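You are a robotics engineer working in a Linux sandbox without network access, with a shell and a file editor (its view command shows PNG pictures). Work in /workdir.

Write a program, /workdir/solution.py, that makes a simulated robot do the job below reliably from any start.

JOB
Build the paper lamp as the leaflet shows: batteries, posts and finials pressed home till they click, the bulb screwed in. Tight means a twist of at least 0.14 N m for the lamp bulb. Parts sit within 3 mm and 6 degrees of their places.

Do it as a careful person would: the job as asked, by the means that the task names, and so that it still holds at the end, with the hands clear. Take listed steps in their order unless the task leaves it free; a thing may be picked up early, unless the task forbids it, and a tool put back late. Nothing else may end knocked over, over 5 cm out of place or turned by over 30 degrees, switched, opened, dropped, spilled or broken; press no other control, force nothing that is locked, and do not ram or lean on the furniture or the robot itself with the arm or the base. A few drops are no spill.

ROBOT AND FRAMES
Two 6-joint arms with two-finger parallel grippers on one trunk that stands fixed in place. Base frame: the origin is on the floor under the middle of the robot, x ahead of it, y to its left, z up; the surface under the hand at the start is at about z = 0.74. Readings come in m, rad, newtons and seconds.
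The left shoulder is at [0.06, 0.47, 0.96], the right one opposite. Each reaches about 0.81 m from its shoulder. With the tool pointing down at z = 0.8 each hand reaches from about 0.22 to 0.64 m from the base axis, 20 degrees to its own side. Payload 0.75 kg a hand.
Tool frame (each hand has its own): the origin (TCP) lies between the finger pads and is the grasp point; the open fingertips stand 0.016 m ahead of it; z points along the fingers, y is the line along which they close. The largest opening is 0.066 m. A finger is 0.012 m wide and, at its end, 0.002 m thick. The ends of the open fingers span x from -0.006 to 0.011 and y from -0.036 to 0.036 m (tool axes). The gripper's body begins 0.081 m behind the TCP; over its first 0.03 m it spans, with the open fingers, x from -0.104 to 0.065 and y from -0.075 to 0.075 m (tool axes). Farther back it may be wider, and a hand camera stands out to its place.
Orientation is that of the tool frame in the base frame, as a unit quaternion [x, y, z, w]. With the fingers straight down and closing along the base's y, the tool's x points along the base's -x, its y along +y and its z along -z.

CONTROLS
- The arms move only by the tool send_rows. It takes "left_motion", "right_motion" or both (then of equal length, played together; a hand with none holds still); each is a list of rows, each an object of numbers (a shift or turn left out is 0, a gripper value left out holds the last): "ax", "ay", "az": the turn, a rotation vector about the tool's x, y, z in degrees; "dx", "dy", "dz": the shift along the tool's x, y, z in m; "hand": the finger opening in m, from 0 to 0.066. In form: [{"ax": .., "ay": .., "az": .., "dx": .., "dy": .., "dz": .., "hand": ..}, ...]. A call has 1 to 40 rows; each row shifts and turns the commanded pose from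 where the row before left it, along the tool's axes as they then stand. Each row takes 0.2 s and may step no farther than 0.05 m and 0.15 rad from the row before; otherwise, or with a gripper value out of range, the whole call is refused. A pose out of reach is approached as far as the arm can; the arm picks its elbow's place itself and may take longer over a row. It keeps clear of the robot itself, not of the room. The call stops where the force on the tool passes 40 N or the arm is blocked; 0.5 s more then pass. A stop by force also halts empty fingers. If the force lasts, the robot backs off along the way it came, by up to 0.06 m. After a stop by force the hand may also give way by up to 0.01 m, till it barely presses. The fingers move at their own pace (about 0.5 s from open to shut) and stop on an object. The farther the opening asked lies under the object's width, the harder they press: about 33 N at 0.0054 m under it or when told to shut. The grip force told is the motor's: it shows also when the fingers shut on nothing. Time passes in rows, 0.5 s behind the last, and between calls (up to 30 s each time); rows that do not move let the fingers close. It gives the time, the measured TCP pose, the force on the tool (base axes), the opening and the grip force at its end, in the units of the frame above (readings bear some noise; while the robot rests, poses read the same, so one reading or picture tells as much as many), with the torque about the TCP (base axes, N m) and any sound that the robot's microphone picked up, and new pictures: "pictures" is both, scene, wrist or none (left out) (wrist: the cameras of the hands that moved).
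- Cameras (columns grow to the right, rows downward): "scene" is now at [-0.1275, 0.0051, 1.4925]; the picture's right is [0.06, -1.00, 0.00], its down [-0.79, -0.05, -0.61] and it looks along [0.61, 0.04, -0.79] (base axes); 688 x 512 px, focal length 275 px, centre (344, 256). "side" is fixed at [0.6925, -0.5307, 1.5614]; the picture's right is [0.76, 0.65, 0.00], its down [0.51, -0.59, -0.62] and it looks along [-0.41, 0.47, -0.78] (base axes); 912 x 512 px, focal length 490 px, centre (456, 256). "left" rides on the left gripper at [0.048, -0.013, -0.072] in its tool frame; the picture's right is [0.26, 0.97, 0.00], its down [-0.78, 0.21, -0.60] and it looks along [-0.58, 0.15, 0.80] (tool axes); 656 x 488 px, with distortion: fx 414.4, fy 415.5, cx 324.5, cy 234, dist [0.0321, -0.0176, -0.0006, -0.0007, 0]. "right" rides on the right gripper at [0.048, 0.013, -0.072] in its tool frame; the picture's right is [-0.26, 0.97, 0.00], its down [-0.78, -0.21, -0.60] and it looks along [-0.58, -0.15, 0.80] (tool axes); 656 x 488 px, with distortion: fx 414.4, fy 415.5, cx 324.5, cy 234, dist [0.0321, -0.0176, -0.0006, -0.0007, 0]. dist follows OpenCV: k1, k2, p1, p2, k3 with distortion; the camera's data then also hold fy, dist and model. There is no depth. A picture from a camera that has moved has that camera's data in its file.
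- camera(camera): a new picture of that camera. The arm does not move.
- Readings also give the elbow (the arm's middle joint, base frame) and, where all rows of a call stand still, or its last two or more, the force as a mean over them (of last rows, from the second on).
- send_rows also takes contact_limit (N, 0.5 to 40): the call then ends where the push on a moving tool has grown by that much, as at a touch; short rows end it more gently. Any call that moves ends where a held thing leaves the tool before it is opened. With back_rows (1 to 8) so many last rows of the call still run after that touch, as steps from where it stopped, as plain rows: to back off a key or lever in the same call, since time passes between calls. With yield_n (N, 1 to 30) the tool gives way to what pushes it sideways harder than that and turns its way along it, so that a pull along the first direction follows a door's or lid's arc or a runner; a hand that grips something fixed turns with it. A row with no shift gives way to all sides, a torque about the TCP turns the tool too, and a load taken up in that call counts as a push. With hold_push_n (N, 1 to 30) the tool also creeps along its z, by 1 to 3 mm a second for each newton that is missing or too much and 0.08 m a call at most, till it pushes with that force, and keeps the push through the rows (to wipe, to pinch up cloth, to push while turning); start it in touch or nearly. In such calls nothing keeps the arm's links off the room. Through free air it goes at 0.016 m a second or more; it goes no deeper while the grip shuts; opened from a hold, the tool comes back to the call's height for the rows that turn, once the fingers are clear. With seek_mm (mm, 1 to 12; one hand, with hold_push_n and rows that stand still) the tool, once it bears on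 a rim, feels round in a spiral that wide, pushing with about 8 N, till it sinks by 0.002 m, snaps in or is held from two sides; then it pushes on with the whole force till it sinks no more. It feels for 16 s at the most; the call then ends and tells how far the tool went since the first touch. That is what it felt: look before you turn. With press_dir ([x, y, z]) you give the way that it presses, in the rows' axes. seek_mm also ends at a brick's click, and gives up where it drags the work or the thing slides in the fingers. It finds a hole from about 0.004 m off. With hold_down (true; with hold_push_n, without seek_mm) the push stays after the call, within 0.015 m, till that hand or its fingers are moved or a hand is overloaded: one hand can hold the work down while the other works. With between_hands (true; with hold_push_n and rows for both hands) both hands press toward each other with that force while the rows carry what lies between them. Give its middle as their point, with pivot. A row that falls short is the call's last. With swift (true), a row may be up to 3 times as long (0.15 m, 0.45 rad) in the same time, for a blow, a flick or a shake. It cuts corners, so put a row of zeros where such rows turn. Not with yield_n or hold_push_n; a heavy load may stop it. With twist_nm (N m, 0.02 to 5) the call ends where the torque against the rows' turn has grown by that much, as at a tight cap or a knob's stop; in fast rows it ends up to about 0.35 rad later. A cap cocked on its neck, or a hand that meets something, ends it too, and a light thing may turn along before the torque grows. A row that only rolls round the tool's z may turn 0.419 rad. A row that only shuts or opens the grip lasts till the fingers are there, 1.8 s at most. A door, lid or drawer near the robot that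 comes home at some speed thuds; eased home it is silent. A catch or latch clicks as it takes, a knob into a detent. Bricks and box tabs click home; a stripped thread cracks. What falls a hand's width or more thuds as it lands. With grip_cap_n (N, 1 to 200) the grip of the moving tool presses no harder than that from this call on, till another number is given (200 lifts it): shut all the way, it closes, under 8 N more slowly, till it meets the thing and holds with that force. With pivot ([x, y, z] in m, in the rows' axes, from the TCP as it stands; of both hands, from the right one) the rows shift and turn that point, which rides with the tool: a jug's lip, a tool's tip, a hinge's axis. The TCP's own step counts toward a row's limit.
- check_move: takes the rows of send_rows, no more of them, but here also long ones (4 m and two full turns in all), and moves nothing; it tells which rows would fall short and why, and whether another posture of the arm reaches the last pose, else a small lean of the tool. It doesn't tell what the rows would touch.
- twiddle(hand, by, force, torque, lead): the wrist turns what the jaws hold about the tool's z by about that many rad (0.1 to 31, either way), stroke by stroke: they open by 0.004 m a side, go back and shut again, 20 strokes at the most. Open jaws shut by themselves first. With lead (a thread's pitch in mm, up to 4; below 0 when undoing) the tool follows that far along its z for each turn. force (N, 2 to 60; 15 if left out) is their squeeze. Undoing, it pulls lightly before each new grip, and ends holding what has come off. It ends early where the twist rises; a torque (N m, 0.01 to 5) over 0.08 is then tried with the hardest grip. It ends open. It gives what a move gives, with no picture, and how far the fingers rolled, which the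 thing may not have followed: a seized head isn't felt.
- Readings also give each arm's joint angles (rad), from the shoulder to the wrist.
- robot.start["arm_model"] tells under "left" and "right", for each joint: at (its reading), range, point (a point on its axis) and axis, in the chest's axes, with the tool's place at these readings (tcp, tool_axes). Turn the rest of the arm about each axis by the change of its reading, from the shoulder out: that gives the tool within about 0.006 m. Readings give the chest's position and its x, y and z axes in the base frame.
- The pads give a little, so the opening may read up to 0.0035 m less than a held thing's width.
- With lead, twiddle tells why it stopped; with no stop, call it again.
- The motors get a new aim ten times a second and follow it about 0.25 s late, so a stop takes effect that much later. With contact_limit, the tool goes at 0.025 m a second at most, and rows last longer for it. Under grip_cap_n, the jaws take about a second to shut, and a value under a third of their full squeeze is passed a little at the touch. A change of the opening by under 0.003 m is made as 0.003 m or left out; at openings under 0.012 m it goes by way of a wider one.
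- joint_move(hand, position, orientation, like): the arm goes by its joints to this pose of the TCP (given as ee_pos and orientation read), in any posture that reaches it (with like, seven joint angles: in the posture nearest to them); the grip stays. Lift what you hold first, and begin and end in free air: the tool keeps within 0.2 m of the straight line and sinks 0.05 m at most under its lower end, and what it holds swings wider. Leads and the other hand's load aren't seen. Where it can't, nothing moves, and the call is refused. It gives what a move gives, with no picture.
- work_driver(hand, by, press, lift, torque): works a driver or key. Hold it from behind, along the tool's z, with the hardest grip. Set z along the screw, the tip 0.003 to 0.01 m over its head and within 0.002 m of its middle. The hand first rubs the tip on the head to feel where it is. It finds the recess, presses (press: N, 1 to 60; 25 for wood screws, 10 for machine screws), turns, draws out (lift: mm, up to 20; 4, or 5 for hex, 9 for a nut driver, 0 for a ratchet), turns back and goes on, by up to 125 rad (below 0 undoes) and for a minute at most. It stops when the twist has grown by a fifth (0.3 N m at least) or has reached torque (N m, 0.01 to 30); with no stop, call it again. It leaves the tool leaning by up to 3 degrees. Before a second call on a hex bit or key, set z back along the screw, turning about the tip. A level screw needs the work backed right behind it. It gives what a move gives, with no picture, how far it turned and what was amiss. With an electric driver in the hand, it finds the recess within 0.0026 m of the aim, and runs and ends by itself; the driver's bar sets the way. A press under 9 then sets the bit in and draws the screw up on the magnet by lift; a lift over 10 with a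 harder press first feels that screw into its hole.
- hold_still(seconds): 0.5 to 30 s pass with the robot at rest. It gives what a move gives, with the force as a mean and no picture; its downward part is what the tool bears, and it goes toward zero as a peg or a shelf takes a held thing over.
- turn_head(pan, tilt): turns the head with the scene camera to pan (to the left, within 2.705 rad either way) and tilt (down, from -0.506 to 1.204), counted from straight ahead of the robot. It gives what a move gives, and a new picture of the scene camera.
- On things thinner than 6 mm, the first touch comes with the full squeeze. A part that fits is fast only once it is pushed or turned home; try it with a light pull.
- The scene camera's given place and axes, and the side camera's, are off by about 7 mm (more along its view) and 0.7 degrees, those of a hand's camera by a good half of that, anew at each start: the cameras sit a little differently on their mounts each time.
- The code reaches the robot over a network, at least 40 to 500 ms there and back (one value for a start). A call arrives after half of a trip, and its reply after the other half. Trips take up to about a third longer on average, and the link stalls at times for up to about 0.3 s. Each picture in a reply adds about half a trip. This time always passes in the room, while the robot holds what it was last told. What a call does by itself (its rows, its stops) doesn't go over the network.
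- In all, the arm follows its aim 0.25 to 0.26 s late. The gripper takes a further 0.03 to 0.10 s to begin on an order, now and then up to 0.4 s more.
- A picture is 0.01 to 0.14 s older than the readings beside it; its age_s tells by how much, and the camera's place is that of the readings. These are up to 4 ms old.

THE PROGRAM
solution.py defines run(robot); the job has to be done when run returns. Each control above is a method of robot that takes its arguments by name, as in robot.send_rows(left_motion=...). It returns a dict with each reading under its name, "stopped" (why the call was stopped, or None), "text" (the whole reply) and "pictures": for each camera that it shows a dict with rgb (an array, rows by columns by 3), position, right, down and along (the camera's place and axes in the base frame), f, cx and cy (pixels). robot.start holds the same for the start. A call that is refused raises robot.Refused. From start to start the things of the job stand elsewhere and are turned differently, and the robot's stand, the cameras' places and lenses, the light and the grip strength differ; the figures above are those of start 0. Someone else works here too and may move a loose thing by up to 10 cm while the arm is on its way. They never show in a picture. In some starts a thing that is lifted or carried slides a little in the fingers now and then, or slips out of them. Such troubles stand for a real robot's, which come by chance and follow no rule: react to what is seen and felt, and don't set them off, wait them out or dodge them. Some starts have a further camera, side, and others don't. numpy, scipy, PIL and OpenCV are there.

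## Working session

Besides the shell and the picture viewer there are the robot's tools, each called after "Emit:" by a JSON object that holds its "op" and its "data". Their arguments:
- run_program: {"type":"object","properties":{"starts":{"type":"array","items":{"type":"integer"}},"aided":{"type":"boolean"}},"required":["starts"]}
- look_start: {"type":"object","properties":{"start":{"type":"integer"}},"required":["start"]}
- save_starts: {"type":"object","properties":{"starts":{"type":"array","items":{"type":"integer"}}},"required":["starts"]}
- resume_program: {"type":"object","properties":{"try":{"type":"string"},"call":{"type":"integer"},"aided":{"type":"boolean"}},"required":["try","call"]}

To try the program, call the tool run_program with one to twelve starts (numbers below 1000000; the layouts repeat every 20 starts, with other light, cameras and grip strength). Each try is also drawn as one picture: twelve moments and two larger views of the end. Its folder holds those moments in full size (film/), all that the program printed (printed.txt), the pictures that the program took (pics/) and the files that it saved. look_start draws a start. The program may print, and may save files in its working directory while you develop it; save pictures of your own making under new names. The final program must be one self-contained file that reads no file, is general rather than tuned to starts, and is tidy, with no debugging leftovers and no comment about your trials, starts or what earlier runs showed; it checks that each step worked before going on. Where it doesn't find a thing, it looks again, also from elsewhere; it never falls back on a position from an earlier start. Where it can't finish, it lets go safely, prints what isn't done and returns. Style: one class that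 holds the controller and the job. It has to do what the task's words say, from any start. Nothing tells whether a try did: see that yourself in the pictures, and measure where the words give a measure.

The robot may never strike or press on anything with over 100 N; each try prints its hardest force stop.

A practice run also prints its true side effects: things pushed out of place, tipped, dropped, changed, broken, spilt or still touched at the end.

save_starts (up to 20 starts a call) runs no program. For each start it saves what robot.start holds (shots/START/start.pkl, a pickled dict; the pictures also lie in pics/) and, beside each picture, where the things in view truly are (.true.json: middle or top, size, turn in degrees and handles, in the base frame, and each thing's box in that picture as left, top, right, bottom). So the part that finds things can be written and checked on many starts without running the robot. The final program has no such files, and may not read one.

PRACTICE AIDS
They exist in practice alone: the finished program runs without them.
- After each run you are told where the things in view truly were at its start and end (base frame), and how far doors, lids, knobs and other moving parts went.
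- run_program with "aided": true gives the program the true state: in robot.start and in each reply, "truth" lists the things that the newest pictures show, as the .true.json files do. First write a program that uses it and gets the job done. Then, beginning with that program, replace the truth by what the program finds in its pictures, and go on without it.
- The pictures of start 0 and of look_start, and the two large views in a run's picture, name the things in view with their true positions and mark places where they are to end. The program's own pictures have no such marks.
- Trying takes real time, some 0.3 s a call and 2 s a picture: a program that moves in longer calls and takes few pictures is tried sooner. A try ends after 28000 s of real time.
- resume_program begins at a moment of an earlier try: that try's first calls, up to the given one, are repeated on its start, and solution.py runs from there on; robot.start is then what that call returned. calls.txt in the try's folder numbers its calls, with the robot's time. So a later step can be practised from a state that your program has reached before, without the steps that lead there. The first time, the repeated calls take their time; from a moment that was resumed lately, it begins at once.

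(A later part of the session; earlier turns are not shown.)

```bash
cd /workdir && cat src/core.py
```

```text
# ---------------------------------------------------------------- the controller and the job

TABLE_HEIGHT = 0.749
ROOT, ZERO, FLEX, WOBBLE = slice(0, 6), slice(6, 12), slice(12, 15), slice(15, 21)
WOBBLE_SIGMAS = np.array([0.0005] * 3 + [0.002] * 3)
FIT_FLOOR = np.array([0.0001] * 3 + [0.0007] * 3)
SURVEY = [(-0.03, 0.05, 0.33, 0.7, 1.0), (0, 0, 0.25, 1.5, 0.9), (0, 0, 0.25, 0.0, 0.8), (-0.15, 0, 0.28, 0.4, 1.3),
          (-0.15, 0.25, 0.33, 0.0, 1.45), (-0.02, 0.25, 0.3, -0.5, 1.1), (-0.02, 0.33, 0.3, 1.0, 1.1)]
PARKED = np.array([0.75, -0.45, 1.75, 0.0, 1.65, 0.4])


class Trouble(Exception):
    """A step could not be done as planned."""


def camera_pose(picture):
    u, _, vt = np.linalg.svd(np.array([picture['right'], picture['down'], picture['along']]).T)
    return pose(u @ vt, picture['position'])


class LampBuilder:
    def __init__(self, robot):
        self.robot = robot
        self.rng = np.random.default_rng(0)
        self.covariance = np.zeros((0, 0))
        self.frames = []
        self.stand = shift(-0.5, 0, -TABLE_HEIGHT)
        self.arms = self.left, self.right = [self.make_arm(name) for name in SIDE]
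        self.fixtures = [node(model=GROUND), node(model=HOLDERS)]
        self.parts = []
        self.take_readings(robot.start)

    # ------------------------------------------------------------ what is known, and how well

    def enlist(self, covariance):
        """Makes room in the filter for further unknowns and tells where they are."""
        slot = len(self.covariance) + np.arange(len(covariance))
        self.covariance = np.pad(self.covariance, (0, len(slot)))
        self.covariance[np.ix_(slot, slot)] = covariance
        return slot

    def doubt(self, frame, covariance):
        """Forgets how well the place of a frame was known."""
        if frame.slot is None:
            frame.slot = self.enlist(covariance)
            self.frames.append(frame)
        self.covariance[frame.slot] = self.covariance[:, frame.slot] = 0
        self.covariance[np.ix_(frame.slot, frame.slot)] = covariance + 1e-10 * np.eye(6)

    def make_arm(self, name):
        start, side = self.robot.start, SIDE[name]
        build = start['arm_model'][name]
        shoulder = shift(*np.add(start['chest position'], build['point'][1]))
        read = pose(Rotation.from_quat(start[name + '_orientation']).as_matrix(), start[name + '_ee_pos'])
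        read[:3, :3] = forward(side, np.delete(build['at'], 2))[:3, :3]
        mount = inverse(read) @ camera_pose(start['pictures'][name])
        tool = node(model=GRIPPER)
        arm = Record(name=name, side=side, shoulder=shoulder, mount=mount, tool=tool, camera=node(mount.copy(), tool),
                     fingers=[node(parent=tool, model=one) for one in FINGERS], errors=np.zeros(21), held=None, busy=False,
                     joints=np.delete(build['at'], 2), aim=np.delete(build['at'], 2), width=OPEN)
        arm.slot = self.enlist(variances([0.014, 0.014, 0.005], [0.008, 0.008, 0.012], [0.018, 0.01, 0.01, 0.04, 0.025, 0.03],
                                         [0.003, 0.01, 0.01], WOBBLE_SIGMAS))
        self.doubt(arm.camera, variances([0.0035] * 3, [0.006] * 3))
        return arm

    def root(self, arm):
        return self.stand @ arm.shoulder @ nudge(arm.errors[ROOT])

    def joint_errors(self, arm, q):
        return arm.errors[ZERO] + np.r_[0, 0, arm.errors[FLEX] * weight_torques(arm.side, q), 0]

    def tool_at(self, arm, q):
        """Where the tool truly is when the joints read so."""
        return self.root(arm) @ forward(arm.side, q + self.joint_errors(arm, q)) @ nudge(arm.errors[WOBBLE])

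    def joints_for(self, arm, T):
        """What the joints read when the tool truly is there."""
        true = backward(arm.side, inverse(self.root(arm)) @ T @ inverse(nudge(arm.errors[WOBBLE])))
        read = true - self.joint_errors(arm, true - arm.errors[ZERO])
        return read if true[2] > ELBOW_OFFSET + 0.05 else np.r_[read[:2], 0, read[3:]]

    def set_joints(self, arm, q):
        """Takes a new reading of the joints; what was learnt of the tool's small local error fades with the way."""
        kept = np.exp(-np.abs(q - arm.joints).max() / 0.5 - 0.02)
        slot = arm.slot[WOBBLE]
        arm.errors[WOBBLE] *= kept
        self.covariance[slot] *= kept
        self.covariance[:, slot] *= kept
        self.covariance[slot, slot] += (1 - kept ** 2) * WOBBLE_SIGMAS ** 2
        arm.joints = q
        arm.tool.T = self.tool_at(arm, q)

    def take_readings(self, reply):
        for arm in self.arms:
            q = np.delete(reply[arm.name + '_joint angles'], 2)
            miss = reply[arm.name + '_ee_pos'] - (arm.shoulder @ forward(arm.side, q))[:3, 3]
            J = jacobian(arm.side, q)[:3]
            self.set_joints(arm, q + J.T @ np.linalg.solve(J @ J.T + 0.003 * np.eye(3), miss))
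            arm.width = reply[arm.name + '_grip_width']
            for side, one in zip((-1, 1), arm.fingers):
                one.T = shift(0, side * arm.width / 2, 0)

    def sensitivity(self, free):
        """How a step of each of these frames follows from the filter's unknowns."""
        G = np.zeros((6 * len(free), len(self.covariance)))
        for k, frame in enumerate(free):
            rows = G[6 * k:6 * k + 6]
            arm = next((arm for arm in self.arms if arm.tool is frame), None)
            if arm is None:
                rows[:, frame.slot] = np.eye(6)
                continue
            q = arm.joints + self.joint_errors(arm, arm.joints)
            T = forward(arm.side, q)
            J = adjoint(pose(T[:3, :3].T)) @ jacobian(arm.side, q)
            rows[:, arm.slot] = np.c_[adjoint(inverse(T)), J, J[:, 2:5] * weight_torques(arm.side, q), np.eye(6)]
        return G

    def uncertainty(self, free):
        G = self.sensitivity(free)
        return G @ self.covariance @ G.T

    def absorb(self, free, start, posterior):
        """Takes a fit of the free frames, begun at these poses, into the filter."""
        G = self.sensitivity(free)
        prior, unit = G @ self.covariance @ G.T, np.eye(len(G))
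        step = np.concatenate([offset(T, frame.T) for T, frame in zip(start, free)])
        information = np.linalg.inv(posterior) - np.linalg.inv(prior)
        floor = np.linalg.inv(unit + information * np.tile(FIT_FLOOR, len(free)) ** 2)
        gain = self.covariance @ G.T @ np.linalg.inv(unit + floor @ information @ prior) @ floor
        change = gain @ np.linalg.solve(posterior, step)
        self.covariance -= gain @ information @ G @ self.covariance
        self.covariance = (self.covariance + self.covariance.T) / 2
        for T, frame in zip(start, free):
            frame.T = T
        for frame in self.frames:
            frame.T = frame.T @ nudge(change[frame.slot])
        for arm in self.arms:
            arm.errors += change[arm.slot]
            arm.tool.T = self.tool_at(arm, arm.joints)

    def add_part(self, kind, T, covariance):
        part = node(T, model=kind)
        part.done = False
        self.doubt(part, covariance)
        self.parts.append(part)
        return part

    # ------------------------------------------------------------ seeing

    def bodies(self):
        return self.fixtures + self.parts + [body for arm in self.arms for body in (arm.tool, *arm.fingers)]

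    def snap(self, arm):
        picture = self.robot.camera(camera=arm.name)['pictures'][arm.name]
        self.set_joints(arm, backward(arm.side, inverse(arm.shoulder) @ camera_pose(picture) @ inverse(arm.mount)))
        view = make_view(picture, arm.camera)
        view.arm = arm
        return view

    def scene(self, view, traced):
        return view, [body for body in self.bodies() if body is not view.arm.tool], traced

    def refit(self, scenes, free, sought=(), least=0.4, reaches=(6, 4, 2.5)):
        """Fits the free frames to the scenes, and keeps the fit if the pictures bear it out.

        Each of sought is a frame that may be far off, with the bodies by which it is found."""
        start, covariance = [frame.T.copy() for frame in free], self.uncertainty(free)
        for frame, marks in sought:
            sights = [edges(view, shown, [body for body in shown if marks(body)]) for view, shown, _ in scenes]
            search(sights, [frame], self.uncertainty([frame]), self.rng)
        result = fit(scenes, free, start, covariance, reaches)
        result.good = support(result)[0] > least
        if result.good:
            self.absorb(free, start, result.covariance)
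        else:
            for T, frame in zip(start, free):
                frame.T = T
        return result

    def register(self, views, focus=()):
        """Improves the places of the hands and the parts by these views; those in focus may be far off."""
        landmarks = self.fixtures + [part for part in self.parts if part.parent is None and not among(part, focus)]
        sought = [(view.arm.tool, lambda body: among(body, landmarks)) for view in views
                  if np.diag(self.uncertainty([view.arm.tool]))[3:].max() > 0.006 ** 2]
        sought += [(part, lambda body, part=part: body is part) for part in focus]
        scenes = [self.scene(view, self.fixtures + self.parts + self.other(view.arm).fingers) for view in views]
        return self.refit(scenes, [arm.tool for arm in self.arms] + [view.camera for view in views] + self.parts, sought)

    def measure_mount(self, arm):
        """Finds how the camera sits on the hand from the outlines of the fingers at several openings."""
        scenes = []
        for width in (0.02, 0.04, OPEN):
            self.send(arm, [{'hand': width}])
            fingers = [node(one.T, arm.tool, one.model) for one in arm.fingers]
            scenes.append((self.snap(arm), fingers, fingers))
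        for _ in range(4):
            result = self.refit(scenes, [arm.camera], [(arm.camera, lambda body: True)], 0.7, (10, 6, 4, 2.5))
            if result.good:
                break
        return result

    def resting_doubt(self, kind, T, across, turn):
        """The covariance of a part that rests on something level."""
        heart = pose(at=apply(T, kind.heart))
        A = adjoint(inverse(T) @ heart)
        return A @ variances(across, across, 0.001, 0.04, 0.04, turn) @ A.T

    def wanted(self):
        return [kind for kind, count in STOCK if sum(part.model is kind for part in self.parts) < count]

    def discover(self, view):
        """Seeks the missing parts in patches of their colour that the model does not explain."""
        _, bodies, _ = self.scene(view, [])
        grid = np.stack(np.meshgrid(*(np.arange(1.0, n - 1, 3) for n in view.size)), -1)
        material = cast(view, bodies, grid.reshape(-1, 2))[1].reshape(grid.shape[:2])
        if (material == MATERIAL['mat']).sum() < 300:
            return
        view.balance = np.median(sample(view.tone, grid)[material == MATERIAL['mat']], 0)
        likely = unlikeness(view, grid).argmin(-1)
        C = placed(view.camera)
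        for kind in self.wanted():
            mask = (likely == MATERIAL[kind.colour]) & np.isin(material, (MATERIAL['mat'], MATERIAL['table']))
            mask = cv2.morphologyEx(mask.astype(np.uint8), cv2.MORPH_OPEN, np.ones((2, 2), np.uint8), anchor=(0, 0))
            _, _, stats, middles = cv2.connectedComponentsWithStats(mask)
            for area, middle in sorted(zip(stats[1:, 4], middles[1:] * 3 + 2.5), key=lambda patch: -patch[0])[:8]:
                ray = C[:3, :3] @ np.r_[(middle - view.centre) / view.f, 1]
                depth = (0.01 - C[2, 3]) / min(ray[2], -1e-6)
                spot = C[:3, 3] + depth * ray
                in_bounds = -0.3 < spot[0] < 0.14 and -0.52 < spot[1] < 0.45
                if in_bounds and 0.25 < area * (3 * depth / view.f[0]) ** 2 / kind.area < 2.5 and among(kind, self.wanted()):
                    self.identify(view, kind, ray)

    def identify(self, view, kind, ray):
        """Tries a part in each way of resting on this line of sight, and enters the one that fits the picture."""
        _, bodies, _ = self.scene(view, [])
        eye = placed(view.camera)[:3, 3]
        spot = eye + ray * (0.01 - eye[2]) / ray[2]
        ground = 0.0 if -0.24 < spot[0] < 0.1 and abs(spot[1]) < 0.41 else TABLE_TOP
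        patch = surround(view, bodies, spot, kind.radius + 0.012)
        best, most = None, 0.0
        for R, height, turns in kind.rests:
            heart = eye + ray * (ground + height - eye[2]) / ray[2]

            def trial(x):
                return node(pose(rz(x[2]) @ R, heart + [x[0], x[1], 0]) @ shift(*-np.array(kind.heart)), model=kind)

            def gain(x):
                return explains(patch, trial(x))[0]

            x = np.array([0, 0, max(turns, key=lambda turn: gain((0, 0, turn)))], float)
            x, gained = climb(gain, x, np.array([0.004, 0.004, 0.16 * (len(turns) > 1)]))
            if gained > most:
                best, most = trial(x), gained
        if best is None:
            return
        start, covariance = best.T.copy(), self.resting_doubt(kind, best.T, 0.003, 0.1) + 1e-9 * np.eye(6)
        share, _ = support(fit([(view, bodies + [best], [best])], [best], [start], covariance))
        gained, shown, whole = explains(patch, best)
        self.note('identify', kind.name, best.T[:3, 3], best.T[:3, 2], share, gained / max(shown, 1e-9), shown / max(whole, 1e-9))
        if share > 0.62 and shown > 0.8 * whole and gained > 0.45 * shown:
            self.add_part(kind, best.T, self.resting_doubt(kind, best.T, 0.0015, 0.05))

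    def forget(self, part):
        self.parts = [other for other in self.parts if other is not part]

    def review(self, result):
        """Forgets the loose parts that are not where they were thought to be, and seeks the missing ones."""
        for part in self.parts:
            share, amount = support(result, [part])
            if part.parent is None and not part.done and part.model.rests and amount > 12 and share < 0.45:
                self.note('forget', part.model.name, part.T[:3, 3], share, amount)
                self.forget(part)
        for seen in result.sights:
            if self.wanted():
                self.discover(seen.view)

    def look(self, *arms, focus=()):
        result = self.register([self.snap(arm) for arm in arms], focus)
        if result.good and not focus:
            self.review(result)
        return result

    def note(self, *things):
        pass

    def locate_kit(self):
        """Finds the kit in the head camera's picture, and so the robot's place in the kit's frame."""
        picture = self.robot.camera(camera='scene')['pictures']['scene']
        kit = node(shift(0.5, 0, TABLE_HEIGHT))
        view = make_view(picture, node(camera_pose(picture)))
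        layout = [node(T, kit, kind) for kind, T in [(GROUND, pose()), (HOLDERS, pose())] + LAYOUT]
        hands = [node(inverse(self.stand) @ placed(body), None, body.model) for body in self.bodies()[2:]]
        seen = edges(view, layout, layout)
        pick = self.rng.choice(np.flatnonzero(seen.differs), 300)
        points = np.array([apply(layout[body].T, point) for body, point in zip(seen.body[pick], seen.local[pick])])
        places = np.stack(np.meshgrid(np.arange(0.3, 0.71, 0.012), np.arange(-0.25, 0.25, 0.012), TABLE_HEIGHT), -1).reshape(-1, 3)
        tone, trials = cv2.GaussianBlur(view.tone, (0, 0), 1.5), []
        for turn in np.arange(-0.45, 0.46, 0.05):
            uv = pixels(view, apply(inverse(view.camera.T), places[:, None] + points @ rz(turn).T))
            scores = contrast(tone, uv, seen.normal[pick], seen.probe[pick], 3).mean(1)
            trials.append((scores.max(), pose(rz(turn), places[scores.argmax()])))
        kit.T = max(trials, key=lambda trial: trial[0])[1]
        free, start = [kit, view.camera], [kit.T.copy(), view.camera.T.copy()]
        covariance = variances([0.02, 0.02, 0.005, 1e-4, 1e-4, 0.05], [0.005, 0.005, 0.008], [0.01] * 3)
        search([edges(view, layout + hands, layout)], free, covariance, self.rng)
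        result = fit([(view, layout + hands, layout)], free, start, covariance, reaches=(3, 2.5, 2))
        self.stand = inverse(kit.T)
        for kind, T in LAYOUT:
            self.add_part(kind, T.copy(), variances(kind.play))
        for arm in self.arms:
            arm.tool.T = self.tool_at(arm, arm.joints)
        return result

    # ------------------------------------------------------------ moving

    def play(self, arm, path, width=None, rest=0, **options):
        """Sends the arm through these joint readings, aiming past each by what the joints' friction takes."""
        aim, anchor, lag, rows = arm.aim, arm.joints, arm.aim - arm.joints, []
        for q in path:
            going = np.abs(q - anchor) > 0.0004
            lag = np.where(going, np.sign(q - anchor) * DEAD_BAND, lag)
            anchor = np.where(going, q, anchor)
            rows += rows_between(arm.side, aim, anchor + lag)
            aim = anchor + lag
        rows += [{} for _ in range(rest)]
        if width is not None:
            rows[0]['hand'] = float(width)
        reply = self.send(arm, rows, **options)
        arm.aim = arm.joints + np.clip(aim - arm.joints, -DEAD_BAND, DEAD_BAND) * (not reply['stopped'])
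        return reply

    def send(self, arm, rows, **options):
        for first in range(0, len(rows), 40):
            reply = self.robot.send_rows(**{arm.name + '_motion': rows[first:first + 40]}, pictures='none', **options)
            self.take_readings(reply)
            if reply['stopped']:
                break
        return reply

    def line(self, arm, start, goal, step=0.01):
        """Joint readings along a straight way of the tool, or None if the arm cannot follow it."""
        turn, way = offset(start, goal)[3:], goal[:3, 3] - start[:3, 3]
        count = int(max(np.linalg.norm(way), 0.12 * np.linalg.norm(turn)) / step + 1)
        path = np.array([self.joints_for(arm, pose(start[:3, :3] @ expm(turn * t), start[:3, 3] + way * t))
                         for t in np.linspace(0, 1, count + 1)])
        if min(map(slack, path[1:])) < -0.04 or np.abs(np.diff(path, axis=0)).max() > 0.6:
            return None
        return path[1:]

    def glide(self, arm, goal, step=0.01, **options):
        path = self.line(arm, arm.tool.T, goal, step)
        if path is None:
            raise Trouble('a straight way is out of reach')
        return self.play(arm, path, **options)

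    def settle(self, arm, goal, tolerance=0.0007, tries=4, point=(0, 0, 0)):
        """Corrects the tool's place till the given point of it is near enough across the vertical."""
        for _ in range(tries):
            miss = apply(goal, point) - apply(arm.tool.T, point)
            if np.linalg.norm(miss * [1, 1, 0.4]) < tolerance:
                break
            self.glide(arm, goal)

    def surroundings(self, arm, without=(), other_arm=True):
        things = [(placed(body), body.model.boxes) for body in self.fixtures + self.parts
                  if not among(body, without) and not rides_on(body, arm.tool)
                  and (other_arm or body.parent is None)]
        things.append((LEAFLET, [box(0.02, 0, 0.18, 0.04, 0.5, 0.4)]))
        if other_arm:
            other = self.other(arm)
            things += [(placed(body), body.model.boxes) for body in (other.tool, *other.fingers)]
            things += [(pose(at=middle), [box(0, 0, 0, 0.1, 0.1, 0.1, 0.05)]) for middle in self.forearm(other, other.joints)]
        return obstacles(things)

    def other(self, arm):
        return self.left if arm is self.right else self.right

    def forearm(self, arm, q):
        points = apply(self.root(arm), chain(arm.side, q + arm.errors[ZERO])[1])
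        return np.linspace(points[2], points[3], 7)

    def skin(self, arm, width=None):
        """Spheres on the fingers and on what they hold, in the tool's frame."""
        spheres = [fingers_skin(arm.width if width is None else width)]
        if arm.held is not None:
            spheres.append(moved(arm.held.T, shell(arm.held.model.boxes, 0.012)))
        return np.vstack(spheres)

    def clearance(self, arm, q, things, skin, T=None):
        T = self.tool_at(arm, q) if T is None else T
        return min(gap(moved(T, skin), things), gap(moved(T, GRIPPER_SKIN), things),
                   gap(np.c_[self.forearm(arm, q), np.full(7, 0.04)], things))

    def route(self, arm, goal, things, skin):
        """Joint readings that lead clear of things to the goal, closer together where the way is narrow."""
        start = arm.joints
        ends = [(self.tool_at(arm, q)[:3, 3], self.clearance(arm, q, things, skin)) for q in (start, goal)]

        def leg(a, b, margin):
            span = max(np.linalg.norm(jacobian(arm.side, q)[:3] @ (b - a)) + 0.12 * np.abs(b - a)[3:].sum() for q in (a, b))
            span = max(span, 0.33 * np.linalg.norm(offset(forward(arm.side, a), forward(arm.side, b))[3:]), 1e-6)
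            path, t, room = [], 0.0, self.clearance(arm, a, things, skin)
            while t < 1:
                t = min(t + np.clip(0.9 * room, 0.006, 0.045) / span, 1.0)
                path.append(a + t * (b - a))
                T = self.tool_at(arm, path[-1])
                room = self.clearance(arm, path[-1], things, skin, T)
                if room < min(margin, *(0.8 * least - 0.001 + 0.1 * np.linalg.norm(T[:3, 3] - at) for at, least in ends)):
                    return None
            return path

        def raised(q, height):
            T = shift(0, 0, height) @ self.tool_at(arm, q)
            inward = (self.root(arm)[:3, 3] - T[:3, 3]) * [1, 1, 0]
            options = (self.joints_for(arm, shift(*(k * inward)) @ T) for k in (0, 0.03, 0.07, 0.12, 0.2))
            return next((via for via in options if slack(via) > 0), q)

        def follow(corners, margin):
            path = []
            for a, b in zip(corners, corners[1:]):
                steps = leg(a, b, margin)
                if steps is None:
                    return None
                path += steps + steps[-1:]
            return path[:-1]

        def detours(margin):
            yield [start, goal]
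            for height in (0.03, 0.06, 0.1, 0.15, 0.2):
                a, b = raised(start, height), raised(goal, height)
                yield from ([start, b, goal], [start, a, goal], [start, a, b, goal])
            trees = [[start]], [[goal]]
            for turn in range(160):
                tree, facing = trees[turn % 2], trees[1 - turn % 2]
                way = tree[int(len(tree) * self.rng.random() ** 0.5)]
                via = raised(way[-1], self.rng.uniform(0, 0.06))
                via = via + self.rng.uniform(0, 0.6) * (PARKED - via) + self.rng.normal(0, 0.3 * self.rng.random(), 6)
                if slack(via) > 0 and leg(way[-1], via, margin):
                    tree.append(way + [via])
                    rest = min(facing, key=lambda other: np.abs(other[-1] - via)[:3].sum())
                    if leg(via, rest[-1], margin):
                        yield (tree[-1] + rest[::-1])[::-1 if turn % 2 else 1]

        paths = (follow(corners, margin) for margin in (0.025, 0.01) for corners in detours(margin))
        return next((path for path in paths if path is not None), None)

    def travel(self, arm, goal, width=None):
        """Takes the arm through free air to these joint readings, with the other arm out of the way if need be."""
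        skin = self.skin(arm) if width is None else np.vstack([self.skin(arm), self.skin(arm, width)])
        things, other = self.surroundings(arm), self.other(arm)
        blocked = self.clearance(arm, goal, things, skin) < min(
            0.012, self.clearance(arm, goal, self.surroundings(arm, other_arm=False), skin) - 1e-6)
        path = None if blocked else self.route(arm, goal, things, skin)
        if path is None and not other.busy and np.abs(other.joints - PARKED).max() > 0.1 and goal is not PARKED:
            self.travel(other, PARKED)
            path = self.route(arm, goal, self.surroundings(arm), skin)
        if path is None:
            raise Trouble('no free way for the arm')
        return self.play(arm, path, width)

    def vantage(self, arm, points, distance, liking, without=()):
        """Joint readings from which the arm's camera sees these points, in the direction that is liked best."""
        target, options = np.mean(points, 0), []
        for heading, pitch, roll, farther in self.rng.uniform((-np.pi, 0.05, -np.pi, 0), (np.pi, 1.55, np.pi, 1), (500, 4)):
            axes = rz(heading) @ ry(np.pi / 2 + pitch) @ rz(roll)
            T = pose(axes, target - distance * (1 + farther ** 2) * axes[:, 2]) @ inverse(arm.camera.T)
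            options.append((liking(axes[:, 2]) - 0.6 * farther ** 2, T))
        options += [(liking(along), pose(T[:3, :3], target - distance * along - T[:3, :3] @ arm.camera.T[:3, 3]))
                    for T in [arm.tool.T] for along in [placed(arm.camera)[:3, 2]]]
        options = [(merit, T, self.joints_for(arm, T)) for merit, T in options]
        options = [(merit - 0.06 * np.abs(q - arm.joints).sum(), T, q) for merit, T, q in options if slack(q) > 0.06]
        things, skin, best = self.surroundings(arm, other_arm=self.other(arm).busy), self.skin(arm, OPEN), None
        bodies = [body for body in self.bodies() if not rides_on(body, arm.tool) and not among(body, without)]
        for merit, T, q in sorted(options, key=lambda option: -option[0]):
            if best is not None and merit < best[0]:
                break
            if self.clearance(arm, q, things, skin) > 0.025:
                view = Record(camera=node(T @ arm.camera.T), f=np.full(2, 400.0), centre=np.full(2, 240.0), size=np.full(2, 480))
                ahead = apply(inverse(view.camera.T), points)
                merit -= 3 * np.mean(cast(view, bodies, pixels(view, ahead))[0] < ahead[:, 2] - 0.004)
                if best is None or merit > best[0]:
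                    best = merit, q
        if best is None:
            raise Trouble('no place to look from')
        return best[1]

    def look_at(self, arm, points, distance, liking, focus=()):
        self.travel(arm, self.vantage(arm, points, distance, liking, focus), OPEN)
        return self.look(arm, focus=focus)

    # ------------------------------------------------------------ the job

    def survey(self):
        """Finds the kit and the loose parts, and learns the arms' errors on the way."""
        self.locate_kit()
        for arm in self.arms:
            self.travel(arm, PARKED)
        for arm in self.arms:
            for number, (x, y, distance, heading, pitch) in enumerate(SURVEY):
                wish = rz(arm.side * heading) @ ry(pitch) @ [1, 0, 0]
                self.travel(arm, self.vantage(arm, [(x, -arm.side * y, 0.035)], distance, lambda along: 4 * along @ wish))
                if number == 0:
                    self.measure_mount(arm)
                self.look(arm)
            self.travel(arm, PARKED)
```

```bash
cd /workdir && cat src/explib.py src/exp6.py src/dev.py src/draw.py tools/show.sh tools/dry.py tools/base.py tools/ocrop.py
```

```text
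START=int(os.getcwd().split('start')[-1])
def grip(point,heading,lean,flipped,depth):
    R=tool_axes(heading,lean,flipped); return pose(R,np.array(point)-R@[0.003,0,depth])
def best_grip(b,arms,part,grips,goals,opening,prefer=lambda G:0,lift=0.04):
    out=[]
    for arm in arms:
        things=b.surroundings(arm,without=[part],other_arm=False); skin=fingers_skin(opening)
        for G in grips:
            T=part.T@G; qs=[b.joints_for(arm,X) for X in (T,T@shift(0,0,-0.04),shift(0,0,lift)@T)]
            s=min(map(slack,qs))
            if s<0.02: continue
            c=min(b.clearance(arm,q,things,skin) for q in qs[:2])
            if c<-0.001: continue
            for D in goals:
                if D is None: out.append((min(s,0.2)+10*min(c,0.01)+prefer(G),arm,G,D,s,c)); continue
                qd=[b.joints_for(arm,X) for X in (D@G,shift(0,0,lift)@D@G)]; s2=min(map(slack,qd))
                if s2<0.02: continue
                c2=b.clearance(arm,qd[0],things,skin)
                if c2<0.001: continue
                out.append((min(s,s2,0.2)+10*min(c,c2,0.01)+prefer(G),arm,G,D,min(s,s2),min(c,c2)))
    o=max(out,key=lambda o:o[0]); b.note('plan',len(out),o[1].name,o[2][:3,2],o[2][:3,0],o[4],o[5]); return o[1:4]
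def observe(b,arm,points,focus,d=0.16,along=None,pitch=0.4):
    o=b.other(arm); y=arm.tool.T[:3,1] if along is None else along
    try: b.travel(o,b.vantage(o,points,d,lambda a:2*abs(a@y)-2*abs(a[2]+pitch),focus),OPEN)
    except Trouble as t: b.note('no observer',t)
    return b.look(arm,o,focus=focus)
def take(b,arm,part,G,opening,cap=200,watch=False):
    b.travel(arm,b.joints_for(arm,part.T@G@shift(0,0,-0.04)),opening)
    arm.busy=True; b.look(arm,focus=[part]); T=part.T@G
    b.glide(arm,T@shift(0,0,-0.005)); b.glide(arm,T); b.settle(arm,T,0.001,3); b.state(arm,'at part',T)
    if watch: observe(b,arm,[T[:3,3]],[part])
    b.send(arm,[{'hand':0.0}],grip_cap_n=cap); b.state(arm,'closed',T)
    if watch: b.look(arm,b.other(arm),focus=[part])
    part.T=inverse(arm.tool.T)@part.T; part.parent=arm.tool; arm.held=part
    b.doubt(part,variances([0.002]*3,[0.03]*3))
def lift(b,arm,h):
    b.glide(arm,shift(0,0,h)@arm.tool.T); b.state(arm,'lifted')
def release(b,arm,opening,back=0.03):
    part=arm.held; b.send(arm,[{'hand':opening}]); b.state(arm,'opened')
    part.T=placed(part); part.parent=None; arm.held=None; arm.busy=False; b.doubt(part,variances([0.002]*3,[0.03]*3))
    b.glide(arm,arm.tool.T@shift(0,0,-back))
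def bring(b,arm,D,h):
    part=arm.held
    b.travel(arm,b.joints_for(arm,shift(0,0,h+0.02)@D@inverse(part.T)))
    b.glide(arm,shift(0,0,h)@D@inverse(part.T))
    observe(b,arm,[apply(D,[0,0,h]),apply(D,[0,0,h+0.03])],[part]); where(b,part,D)
def where(b,part,D):
    P=placed(part); b.note(part.model.name,'off',((P[:3,3]-D[:3,3])*1e3).round(1),'axis',(P[:3,2]*1e3).round(0),'inhand',(part.T[:3,3]*1e3).round(1),part.T[:3,2].round(3))
def descend(b,arm,D,hs,look=()):
    part=arm.held
    for h in hs:
        T=shift(0,0,h)@D@inverse(part.T); b.glide(arm,T); b.state(arm,f'h {h}',T); where(b,part,D)
        if h in look: b.look(arm,b.other(arm),focus=[part]); where(b,part,D)
def push(b,arm,D,force,seek=None):
    down=arm.tool.T[:3,:3].T@-UP; o=dict(hold_push_n=force,press_dir=list(map(float,down)))
    if seek: o['seek_mm']=seek
    b.send(arm,[{}]*(2 if seek else 15),**o); b.state(arm,f'pushed {force}'); arm.aim=arm.joints.copy() if b.reply['stopped'] else arm.aim
    if arm.held: where(b,arm.held,D); b.look(arm,b.other(arm),focus=[arm.held]); where(b,arm.held,D)
def of(b,kind): return [p for p in b.parts if p.model is kind]
Q=np.arange(4)*np.pi/2
def level(part):
    z=part.T[:3,2]
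    if abs(z[2])<0.9: y=np.cross(UP,z); y/=np.linalg.norm(y); part.T=pose(np.c_[np.cross(y,z),y,z],part.T[:3,3])
def shoot(b,o,point,wish,focus=(),d=0.125):
    wish=np.array(wish,float)/np.linalg.norm(wish)
    try: b.travel(o,b.vantage(o,[point],d,lambda a:6*a@wish,b.parts),OPEN)
    except Trouble as t: b.note('no observer',t); return
    b.look(o,*([b.other(o)] if b.other(o).held else []),focus=focus or [b.parts[0]])
def present(b,arm,G,spot,tilts=(0,)):
    best=[]
    for a in ALL_WAYS:
        for t in tilts:
            D=pose(rx(t)@rz(a),spot); q=b.joints_for(arm,D@G); z=(D@G)[:3,2]
            if slack(q)>0.1: best.append((z[1]*arm.side,a,q))
    b.travel(arm,max(best,key=lambda o:o[0])[2])
def posts(b):
    for p,w in (((-0.06,0.06,0.03),(0.3,-0.3,-1)),((-0.06,0.06,0.03),(0.7,-0.7,-1)),((0.02,0,0.035),(0,-0.5,-1)),((-0.155,0.15,0.155),(0.1,-0.3,-1)),((-0.155,0.15,0.15),(1,0,-0.6))):
        shoot(b,b.left,p,w)
    part=of(b,POST)[0]
    arm,G,D=best_grip(b,[b.left],part,[grip((0,0,0.13),h,l,f,0.006) for h in Q for l in np.arange(0.9,1.6,0.1) for f in(0,1)],[None],0.04)
    take(b,arm,part,G,0.04); lift(b,arm,0.04); b.look(arm,focus=[part])
    present(b,arm,G,(-0.1,0.0,0.16),); P=placed(part); o=b.right
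    for z,w in ((0.01,(0,1,0)),(0.01,(1,1,0.5)),(0.01,(1,0.2,0)),(0.09,(0,1,0))): shoot(b,o,apply(P,[0,0,z]),w,[part])
    b.checkpoint('handover')
    P=placed(part); things=b.surroundings(o,without=[part]); c=[]
    for h in Q:
        for l in np.arange(0.9,2.0,0.1):
            for f in (0,1):
                G2=grip((0,0,0.06),h,l,f,0.008); q=b.joints_for(o,P@G2)
                if slack(q)>0.05: c.append((b.clearance(o,q,things,fingers_skin(0.04))-0.05*abs(l-1.15),h,l,f,G2))
    c=max(c,key=lambda o:o[0]); b.note('second grip',c[:4]); G2=c[4]
    b.travel(o,b.joints_for(o,P@G2@shift(0,0,-0.04)),0.04); b.look(o,arm,focus=[part]); T=placed(part)@G2
    b.glide(o,T); b.settle(o,T,0.001,3); b.state(o,'at part',T); b.look(o,arm,focus=[part])
    b.send(o,[{'hand':0.0}]); b.state(o,'closed',T); o.busy=True
    b.send(arm,[{'hand':0.04}]); P=placed(part); part.parent=o.tool; part.T=inverse(o.tool.T)@P; o.held=part; arm.held=None; arm.busy=False; b.doubt(part,variances([0.002]*3,[0.03]*3))
    b.glide(arm,arm.tool.T@shift(0,0,-0.04)); b.look(o,arm,focus=[part])
    D=max((shift(-PITCH,-PITCH,0.013)@pose(rz(a)) for a in Q),key=lambda D:slack(b.joints_for(o,D@G2)))
    b.travel(arm,PARKED); bring(b,o,D,0.03); b.checkpoint('post')
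    descend(b,o,D,[0.022,0.02,0.019],[0.019]); push(b,o,D,8,3); release(b,o,0.04); b.look(o,arm,focus=[part]); where(b,part,D)
def small(b):
    part=of(b,BULB)[0]; level(part)
    arm,G,D=best_grip(b,b.arms,part,[grip((0,0,0.05),h,l,f,0.006) for h in ALL_WAYS for l in np.arange(0.6,1.0,0.1) for f in(0,1)],[shift(0,0,0.033)@pose(rz(a)) for a in ALL_WAYS],0.06)
    take(b,arm,part,G,0.06,cap=15); lift(b,arm,0.06); b.look(arm,focus=[part]); o=b.other(arm)
    present(b,arm,G,(-0.1,0.0,0.17)); P=placed(part)
    for z,w in ((0.015,(0,o.side,0)),(0.01,(1,o.side,0.5))): shoot(b,o,apply(P,[0,0,z]),w,[part])
    b.travel(o,PARKED); bring(b,arm,D,0.025); b.checkpoint('bulb')
    descend(b,arm,D,[0.016,0.014,0.011,0.008,0.005,0.002],[0.014,0.008,0.002])
    push(b,arm,D,5,3); b.checkpoint('bulbin')
def battery(b):
    for k,part in enumerate(of(b,BATTERY)):
        level(part); D0=shift(*WELLS[k],0.012)
        try: arm,G,D=best_grip(b,b.arms,part,[grip((0,0,0.04),0,l,f,d) for l in np.arange(0.4,1.5,0.1) for f in(0,1) for d in (0.011,0.013)],[D0@pose(rz(a)) for a in ALL_WAYS],0.03)
        except ValueError: b.note('no plan'); continue
        take(b,arm,part,G,0.03); lift(b,arm,0.06); b.look(arm,focus=[part]); o=b.other(arm)
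        present(b,arm,G,(-0.1,0.0,0.17)); P=placed(part)
        for z,w in ((0.015,(0,o.side,0)),(0.01,(1,o.side,0.5))): shoot(b,o,apply(P,[0,0,z]),w,[part])
        b.travel(o,PARKED); bring(b,arm,D,0.03); b.checkpoint(f'battery{k}')
        descend(b,arm,D,[0.022,0.02,0.019],[0.019]); push(b,arm,D,10,3)
        release(b,arm,0.022); b.look(arm,b.other(arm),focus=[part]); where(b,part,D); b.travel(arm,PARKED)
def others(b):
    for kind,grips,opening,spot,views in (
        (FINIAL,[grip((0,0,0.012),h,l,f,0.008) for h in ALL_WAYS for l in np.arange(0.2,1.0,0.1) for f in(0,1)],0.04,(-0.05,0,0.25),[((0,0,0),(0,-1,0)),((0,0,0),(0.3,-1,1)),((0,0,0),(0.3,-1,2))]),
        (ROOF,[grip((0,0,0.032),h,l,f,0.011) for h in ALL_WAYS for l in np.arange(0.2,1.0,0.1) for f in(0,1)],0.04,(-0.05,0,0.25),[((0,0,0),(0,-1,0)),((0,0,0),(0.3,-1,1))]),
        (PANEL,[grip((0,0,0.129),h,l,f,0.011) for h in(0,np.pi) for l in np.arange(0.2,1.3,0.1) for f in(0,1)],0.025,(-0.05,0,0.13),[((0.05,0,0),(0,-1,0)),((-0.05,0,0),(1,-0.3,0.3)),((0.05,0,0.13),(0.5,-1,-0.5))])):
        part=of(b,kind)[0]; home=part.T.copy()
        arm,G,D=best_grip(b,[b.right],part,grips,[None],opening); o=b.left
        take(b,arm,part,G,opening); lift(b,arm,0.05); b.look(arm,focus=[part]); present(b,arm,G,spot); P=placed(part)
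        for p,w in views: shoot(b,o,apply(P,p),w,[part],0.14)
        b.travel(o,PARKED)
        if kind is PANEL: break
        b.travel(arm,b.joints_for(arm,shift(0,0,0.03)@home@inverse(part.T))); descend(b,arm,home,[0.005,0]); release(b,arm,opening)
def frame(b):
    part=of(b,FRAME)[0]; arm=b.left; o=b.right
    shoot(b,arm,(-0.06,0.28,0.024),(0.3,-0.3,-1))
    arm,G,D=best_grip(b,[arm],part,[pose(rz(a))@grip((0,0.0607,0.006),h,l,f,0.006) for a in Q for h in(0,np.pi) for l in np.arange(0.2,1.0,0.1) for f in(0,1)],[shift(0,0,0.165)],0.05)
    take(b,arm,part,G,0.05); lift(b,arm,0.03); b.doubt(part,variances([0.003]*3,[0.06]*3)); b.look(arm,focus=[part]); where(b,part,D)
    b.travel(arm,b.joints_for(arm,shift(0,0,0.2)@G)); b.doubt(part,variances([0.003]*3,[0.06]*3)); P=placed(part)
    for p,w in (((0,-0.03,0),(0,1,-0.7)),((0,-0.06,0),(0,1,0.0)),((-0.06,-0.06,0),(1,1,1)),((0,0,0),(1,0.3,0))): shoot(b,o,apply(P,p),w,[part],0.16); where(b,part,D)
def exp(b):
    b.survey()
    {0:posts,1:battery,2:frame,5:small,8:others}[START](b)
def run(robot): guarded(Dev(robot),exp)
import sys, time, pickle, os, traceback
cv2.setNumThreads(1)
np.set_printoptions(precision=4,suppress=True,linewidth=220)
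def fmt(x):
    if isinstance(x,(float,np.floating)): return f'{x:.4g}'
    if isinstance(x,np.ndarray): return np.array2string(x,precision=4,separator=' ')
    return str(x)
class Dev(LampBuilder):
    def __init__(self,robot):
        self.out=open('dev.txt','w',buffering=1); self.log=[]; self.clock=0; self.calls=0; self.shot=0; self.t0=time.time(); self.overlays=True
        super().__init__(robot)
    def note(self,*a): print(f'[{self.calls} {self.clock:.0f}]',*map(fmt,a),file=self.out)
    def snap(self,arm):
        self.calls+=1; return super().snap(arm)
    def locate_kit(self):
        self.calls+=1; r=super().locate_kit(); self.note('kit',inverse(self.stand)[:3,3],support(r)[0]); return r
    def send(self,arm,rows,**o):
        q0=arm.joints.copy(); aim=arm.aim.copy()
        r=super().send(arm,rows,**o); self.calls+=(len(rows)+39)//40; self.clock=r['clock']; self.reply=r
        self.log.append(dict(h=arm.name,q0=q0,aim0=aim,rows=rows,q=arm.joints.copy(),o=o,T=arm.tool.T.copy(),r={k:v for k,v in r.items() if k!='pictures'}))
        extra=[l for l in r['text'].split('\n') if not l.startswith(('left_','right_','chest','head','clock','left joints','right joints'))]
        extra=[l for l in extra if l.strip()]
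        if extra or r["stopped"]: self.note('REPLY',arm.name,r['stopped'],'|'.join(extra))
        return r
    def measure_mount(self,arm):
        r=super().measure_mount(arm); self.note('mount',arm.name,support(r)[0],(offset(arm.mount,arm.camera.T)*1e3).round(1)); return r
    def register(self,views,focus=()):
        T0=[v.arm.tool.T.copy() for v in views]; F0=[p.T.copy() for p in focus]
        r=super().register(views,focus); self.shot+=1
        self.note('see',self.shot,*[f'{v.arm.name} {(offset(T,v.arm.tool.T)*1e3).round(1)}' for v,T in zip(views,T0)],np.round(support(r),2),*[f'{p.model.name} {np.round(support(r,[p]),2)} {(offset(T,p.T)*1e3).round(1)}' for p,T in zip(focus,F0)])
        if self.overlays:
            for seen in r.sights: cv2.imwrite(f'see{self.shot:03d}_{seen.view.arm.name}.jpg',draw(seen,1.5),[1,88])
        self.log.append(dict(shot=self.shot,views=[dict(call=self.calls-len(views)+i+1,h=v.arm.name,C=placed(v.camera),bodies=[(b.model.name,placed(b)) for b in self.bodies()]) for i,v in enumerate(views)]))
        return r
    def state(self,arm,tag,goal=None):
        r=self.reply; h=arm.name
        self.note(tag,h,'at',(arm.tool.T[:3,3]*1e3).round(1),*([] if goal is None else ['miss',((arm.tool.T[:3,3]-goal[:3,3])*1e3).round(1),(logm(arm.tool.T[:3,:3]@goal[:3,:3].T)*1e3).round(0)]),'F',r[h+'_force'],'T',r[h+'_wrist_torque'],'w',r[h+'_grip_width'],r[h+'_grip_force'])
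    def save(self):
        import resource
        self.note('cpu',time.process_time(),'real',time.time()-self.t0,'MB',resource.getrusage(0).ru_maxrss//1024)
        pickle.dump(self.log,open('log.pkl','wb'))
    def checkpoint(self,name):
        d={k:v for k,v in vars(self).items() if k not in('robot','out','log')}
        models={id(m):k for k,m in globals().items() if isinstance(m,Record) and hasattr(m,'boxes')}; models.update({id(m):f'FINGERS[{i}]' for i,m in enumerate(FINGERS)})
        class P(pickle.Pickler):
            def persistent_id(s,o): return models.get(id(o))
        with open(f'state_{name}.pkl','wb') as f: P(f).dump(d)
        self.note('CHECKPOINT',name,'call',self.calls)
    @classmethod
    def restore(cls,robot,path):
        class U(pickle.Unpickler):
            def persistent_load(s,k): return eval(k)
        self=cls.__new__(cls); vars(self).update(U(open(path,'rb')).load())
        self.robot=robot; self.out=open('dev.txt','w',buffering=1); self.log=[]; self.t0=time.time()
        return self
def guarded(b,f):
    try: f(b)
    except Exception: b.note(traceback.format_exc()); print(traceback.format_exc()[-300:])
    b.save()
def draw(seen,scale=1,rot=True,gamma=0.7):
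    im=(255*(seen.view.rgb[...,::-1]/255.)**gamma).astype('u1').copy()
    im=cv2.resize(im,None,fx=scale,fy=scale,interpolation=cv2.INTER_CUBIC if scale>1 else cv2.INTER_AREA)
    uv,_=project(seen,[]); good=getattr(seen,'good',np.zeros(len(uv)))
    for (u,v),g,d in zip((uv+0.5)*scale-0.5,good,seen.differs):
        c=((0,255,0) if d else (255,255,0)) if g>0.3 else ((0,0,255) if d else (255,0,255))
        iu,iv=int(round(u)),int(round(v))
        if 0<=iu<im.shape[1]-1 and 0<=iv<im.shape[0]-1: im[iv:iv+1+(scale>1.2),iu:iu+1+(scale>1.2)]=c
    return im[::-1,::-1].copy() if rot else im
def sheet(ims,cols,name='/workdir/v/a.png',labels=None):
    H=max(i.shape[0] for i in ims);W=max(i.shape[1] for i in ims)
    ims=[cv2.copyMakeBorder(i,0,H-i.shape[0],0,W-i.shape[1],0) for i in ims]
    for im,l in zip(ims,labels or []): cv2.putText(im,str(l),(5,18),0,0.55,(0,255,255),2)
    while len(ims)%cols: ims.append(np.zeros_like(ims[0]))
    cv2.imwrite(name,np.vstack([np.hstack(ims[i:i+cols]) for i in range(0,len(ims),cols)]))
#!/bin/bash
# show.sh run from-pattern
sed -n "/$2/,\$p" /workdir/runs/$1/dev.txt | sed 's/ T \[[^]]*\]//; s/left \[[^]]*\]//; s/right \[[^]]*\]//; s/ inhand.*//; s/  */ /g; s/\[ /[/g; s/|stopped in.*//' | grep -v "^ " | cut -c1-${3:-170}
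# kinematic dry run without pictures
import pickle,sys,os
d='/tmp/dry/start'+sys.argv[1]; os.makedirs(d,exist_ok=True); os.chdir(d)
exec(compile(open('/workdir/solution.py').read(),'/workdir/solution.py','exec'))
class Fake:
    class Refused(Exception): pass
    def __init__(s,k):
        s.start=pickle.load(open(f'/workdir/shots/{k}/start.pkl','rb')); s.r={k:v for k,v in s.start.items() if k not in('pictures','arm_model')}; s.r['text']=''
        s.sh={h:shift(0.06,-SIDE[h]*0.47,0.96) for h in SIDE}; s.T={h:forward(SIDE[h],np.delete(s.start[h+'_joint angles'],2)) for h in SIDE}
    def camera(s,camera): return {'pictures':{camera:s.start['pictures'][camera]}}
    def check_move(s,**k): return {'text':''}
    def send_rows(s,left_motion=None,right_motion=None,**k):
        for h,rows in(('left',left_motion),('right',right_motion)):
            for r in rows or []:
                d=np.array([r.get(k,0) for k in('dx','dy','dz','ax','ay','az')],float); d[3:]=np.radians(d[3:]); s.T[h]=s.T[h]@nudge(d); s.r['clock']+=0.2
                if 'hand' in r: s.r[h+'_grip_width']=r['hand']
            s.r[h+'_ee_pos']=(s.sh[h]@s.T[h])[:3,3]; s.r[h+'_joint angles']=np.insert(backward(SIDE[h],s.T[h]),2,0)
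        s.r['clock']+=0.7
        return dict(s.r)
DEAD_BAND*=0
Dev.look=lambda s,*a,**k: None
Dev.measure_mount=lambda s,*a,**k: None
run(Fake(int(sys.argv[1])))
print(open('dev.txt').read()[-int(sys.argv[2]):])
import pickle,sys,time,json,glob
def load(*names):
    for f in names: exec(compile(open(f'/workdir/src/{f}.py').read(),f'/workdir/src/{f}.py','exec'),globals())
load('kin','vision','model')
np.set_printoptions(precision=4,suppress=True,linewidth=200)
HANDS=('left','right')
exec(open('/workdir/src/draw.py').read())
def picture_file(run,call):
    cams=[int(l.split()[0]) for l in open(f'/workdir/runs/{run}/calls.txt') if l.split()[-1]=='camera']
    files=sorted(f for f in glob.glob(f'/workdir/runs/{run}/pics/*.png') if '/000_' not in f)
    files.sort(key=lambda f:int(f.split('/')[-1].split('_')[0]))
    return files[cams.index(call)-len(cams)]
# ocrop.py cols size zoom run:shot:hand[:du:dv] ... (overlays)
import sys,cv2,numpy as np
exec(open('/workdir/src/draw.py').read())
cols=int(sys.argv[1]); S=int(sys.argv[2]); Z=float(sys.argv[3]); ims=[]; labs=[]
for a in sys.argv[4:]:
    p=a.split(':'); h={'l':'left','r':'right'}[p[2]]
    im=cv2.imread(f'/workdir/runs/{p[0]}/see{int(p[1]):03d}_{h}.jpg'); du,dv=(int(p[3]),int(p[4])) if len(p)>3 else (0,0)
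    im=cv2.getRectSubPix(im,(int(S*1.5),int(S*1.5)),(1.5*(331+du),1.5*(254+dv))) if S else im
    ims.append(cv2.resize(im,None,fx=Z/1.5,fy=Z/1.5,interpolation=cv2.INTER_CUBIC if Z>1.5 else cv2.INTER_AREA)); labs.append(a[4:])
sheet(ims,cols,labels=labs)
```

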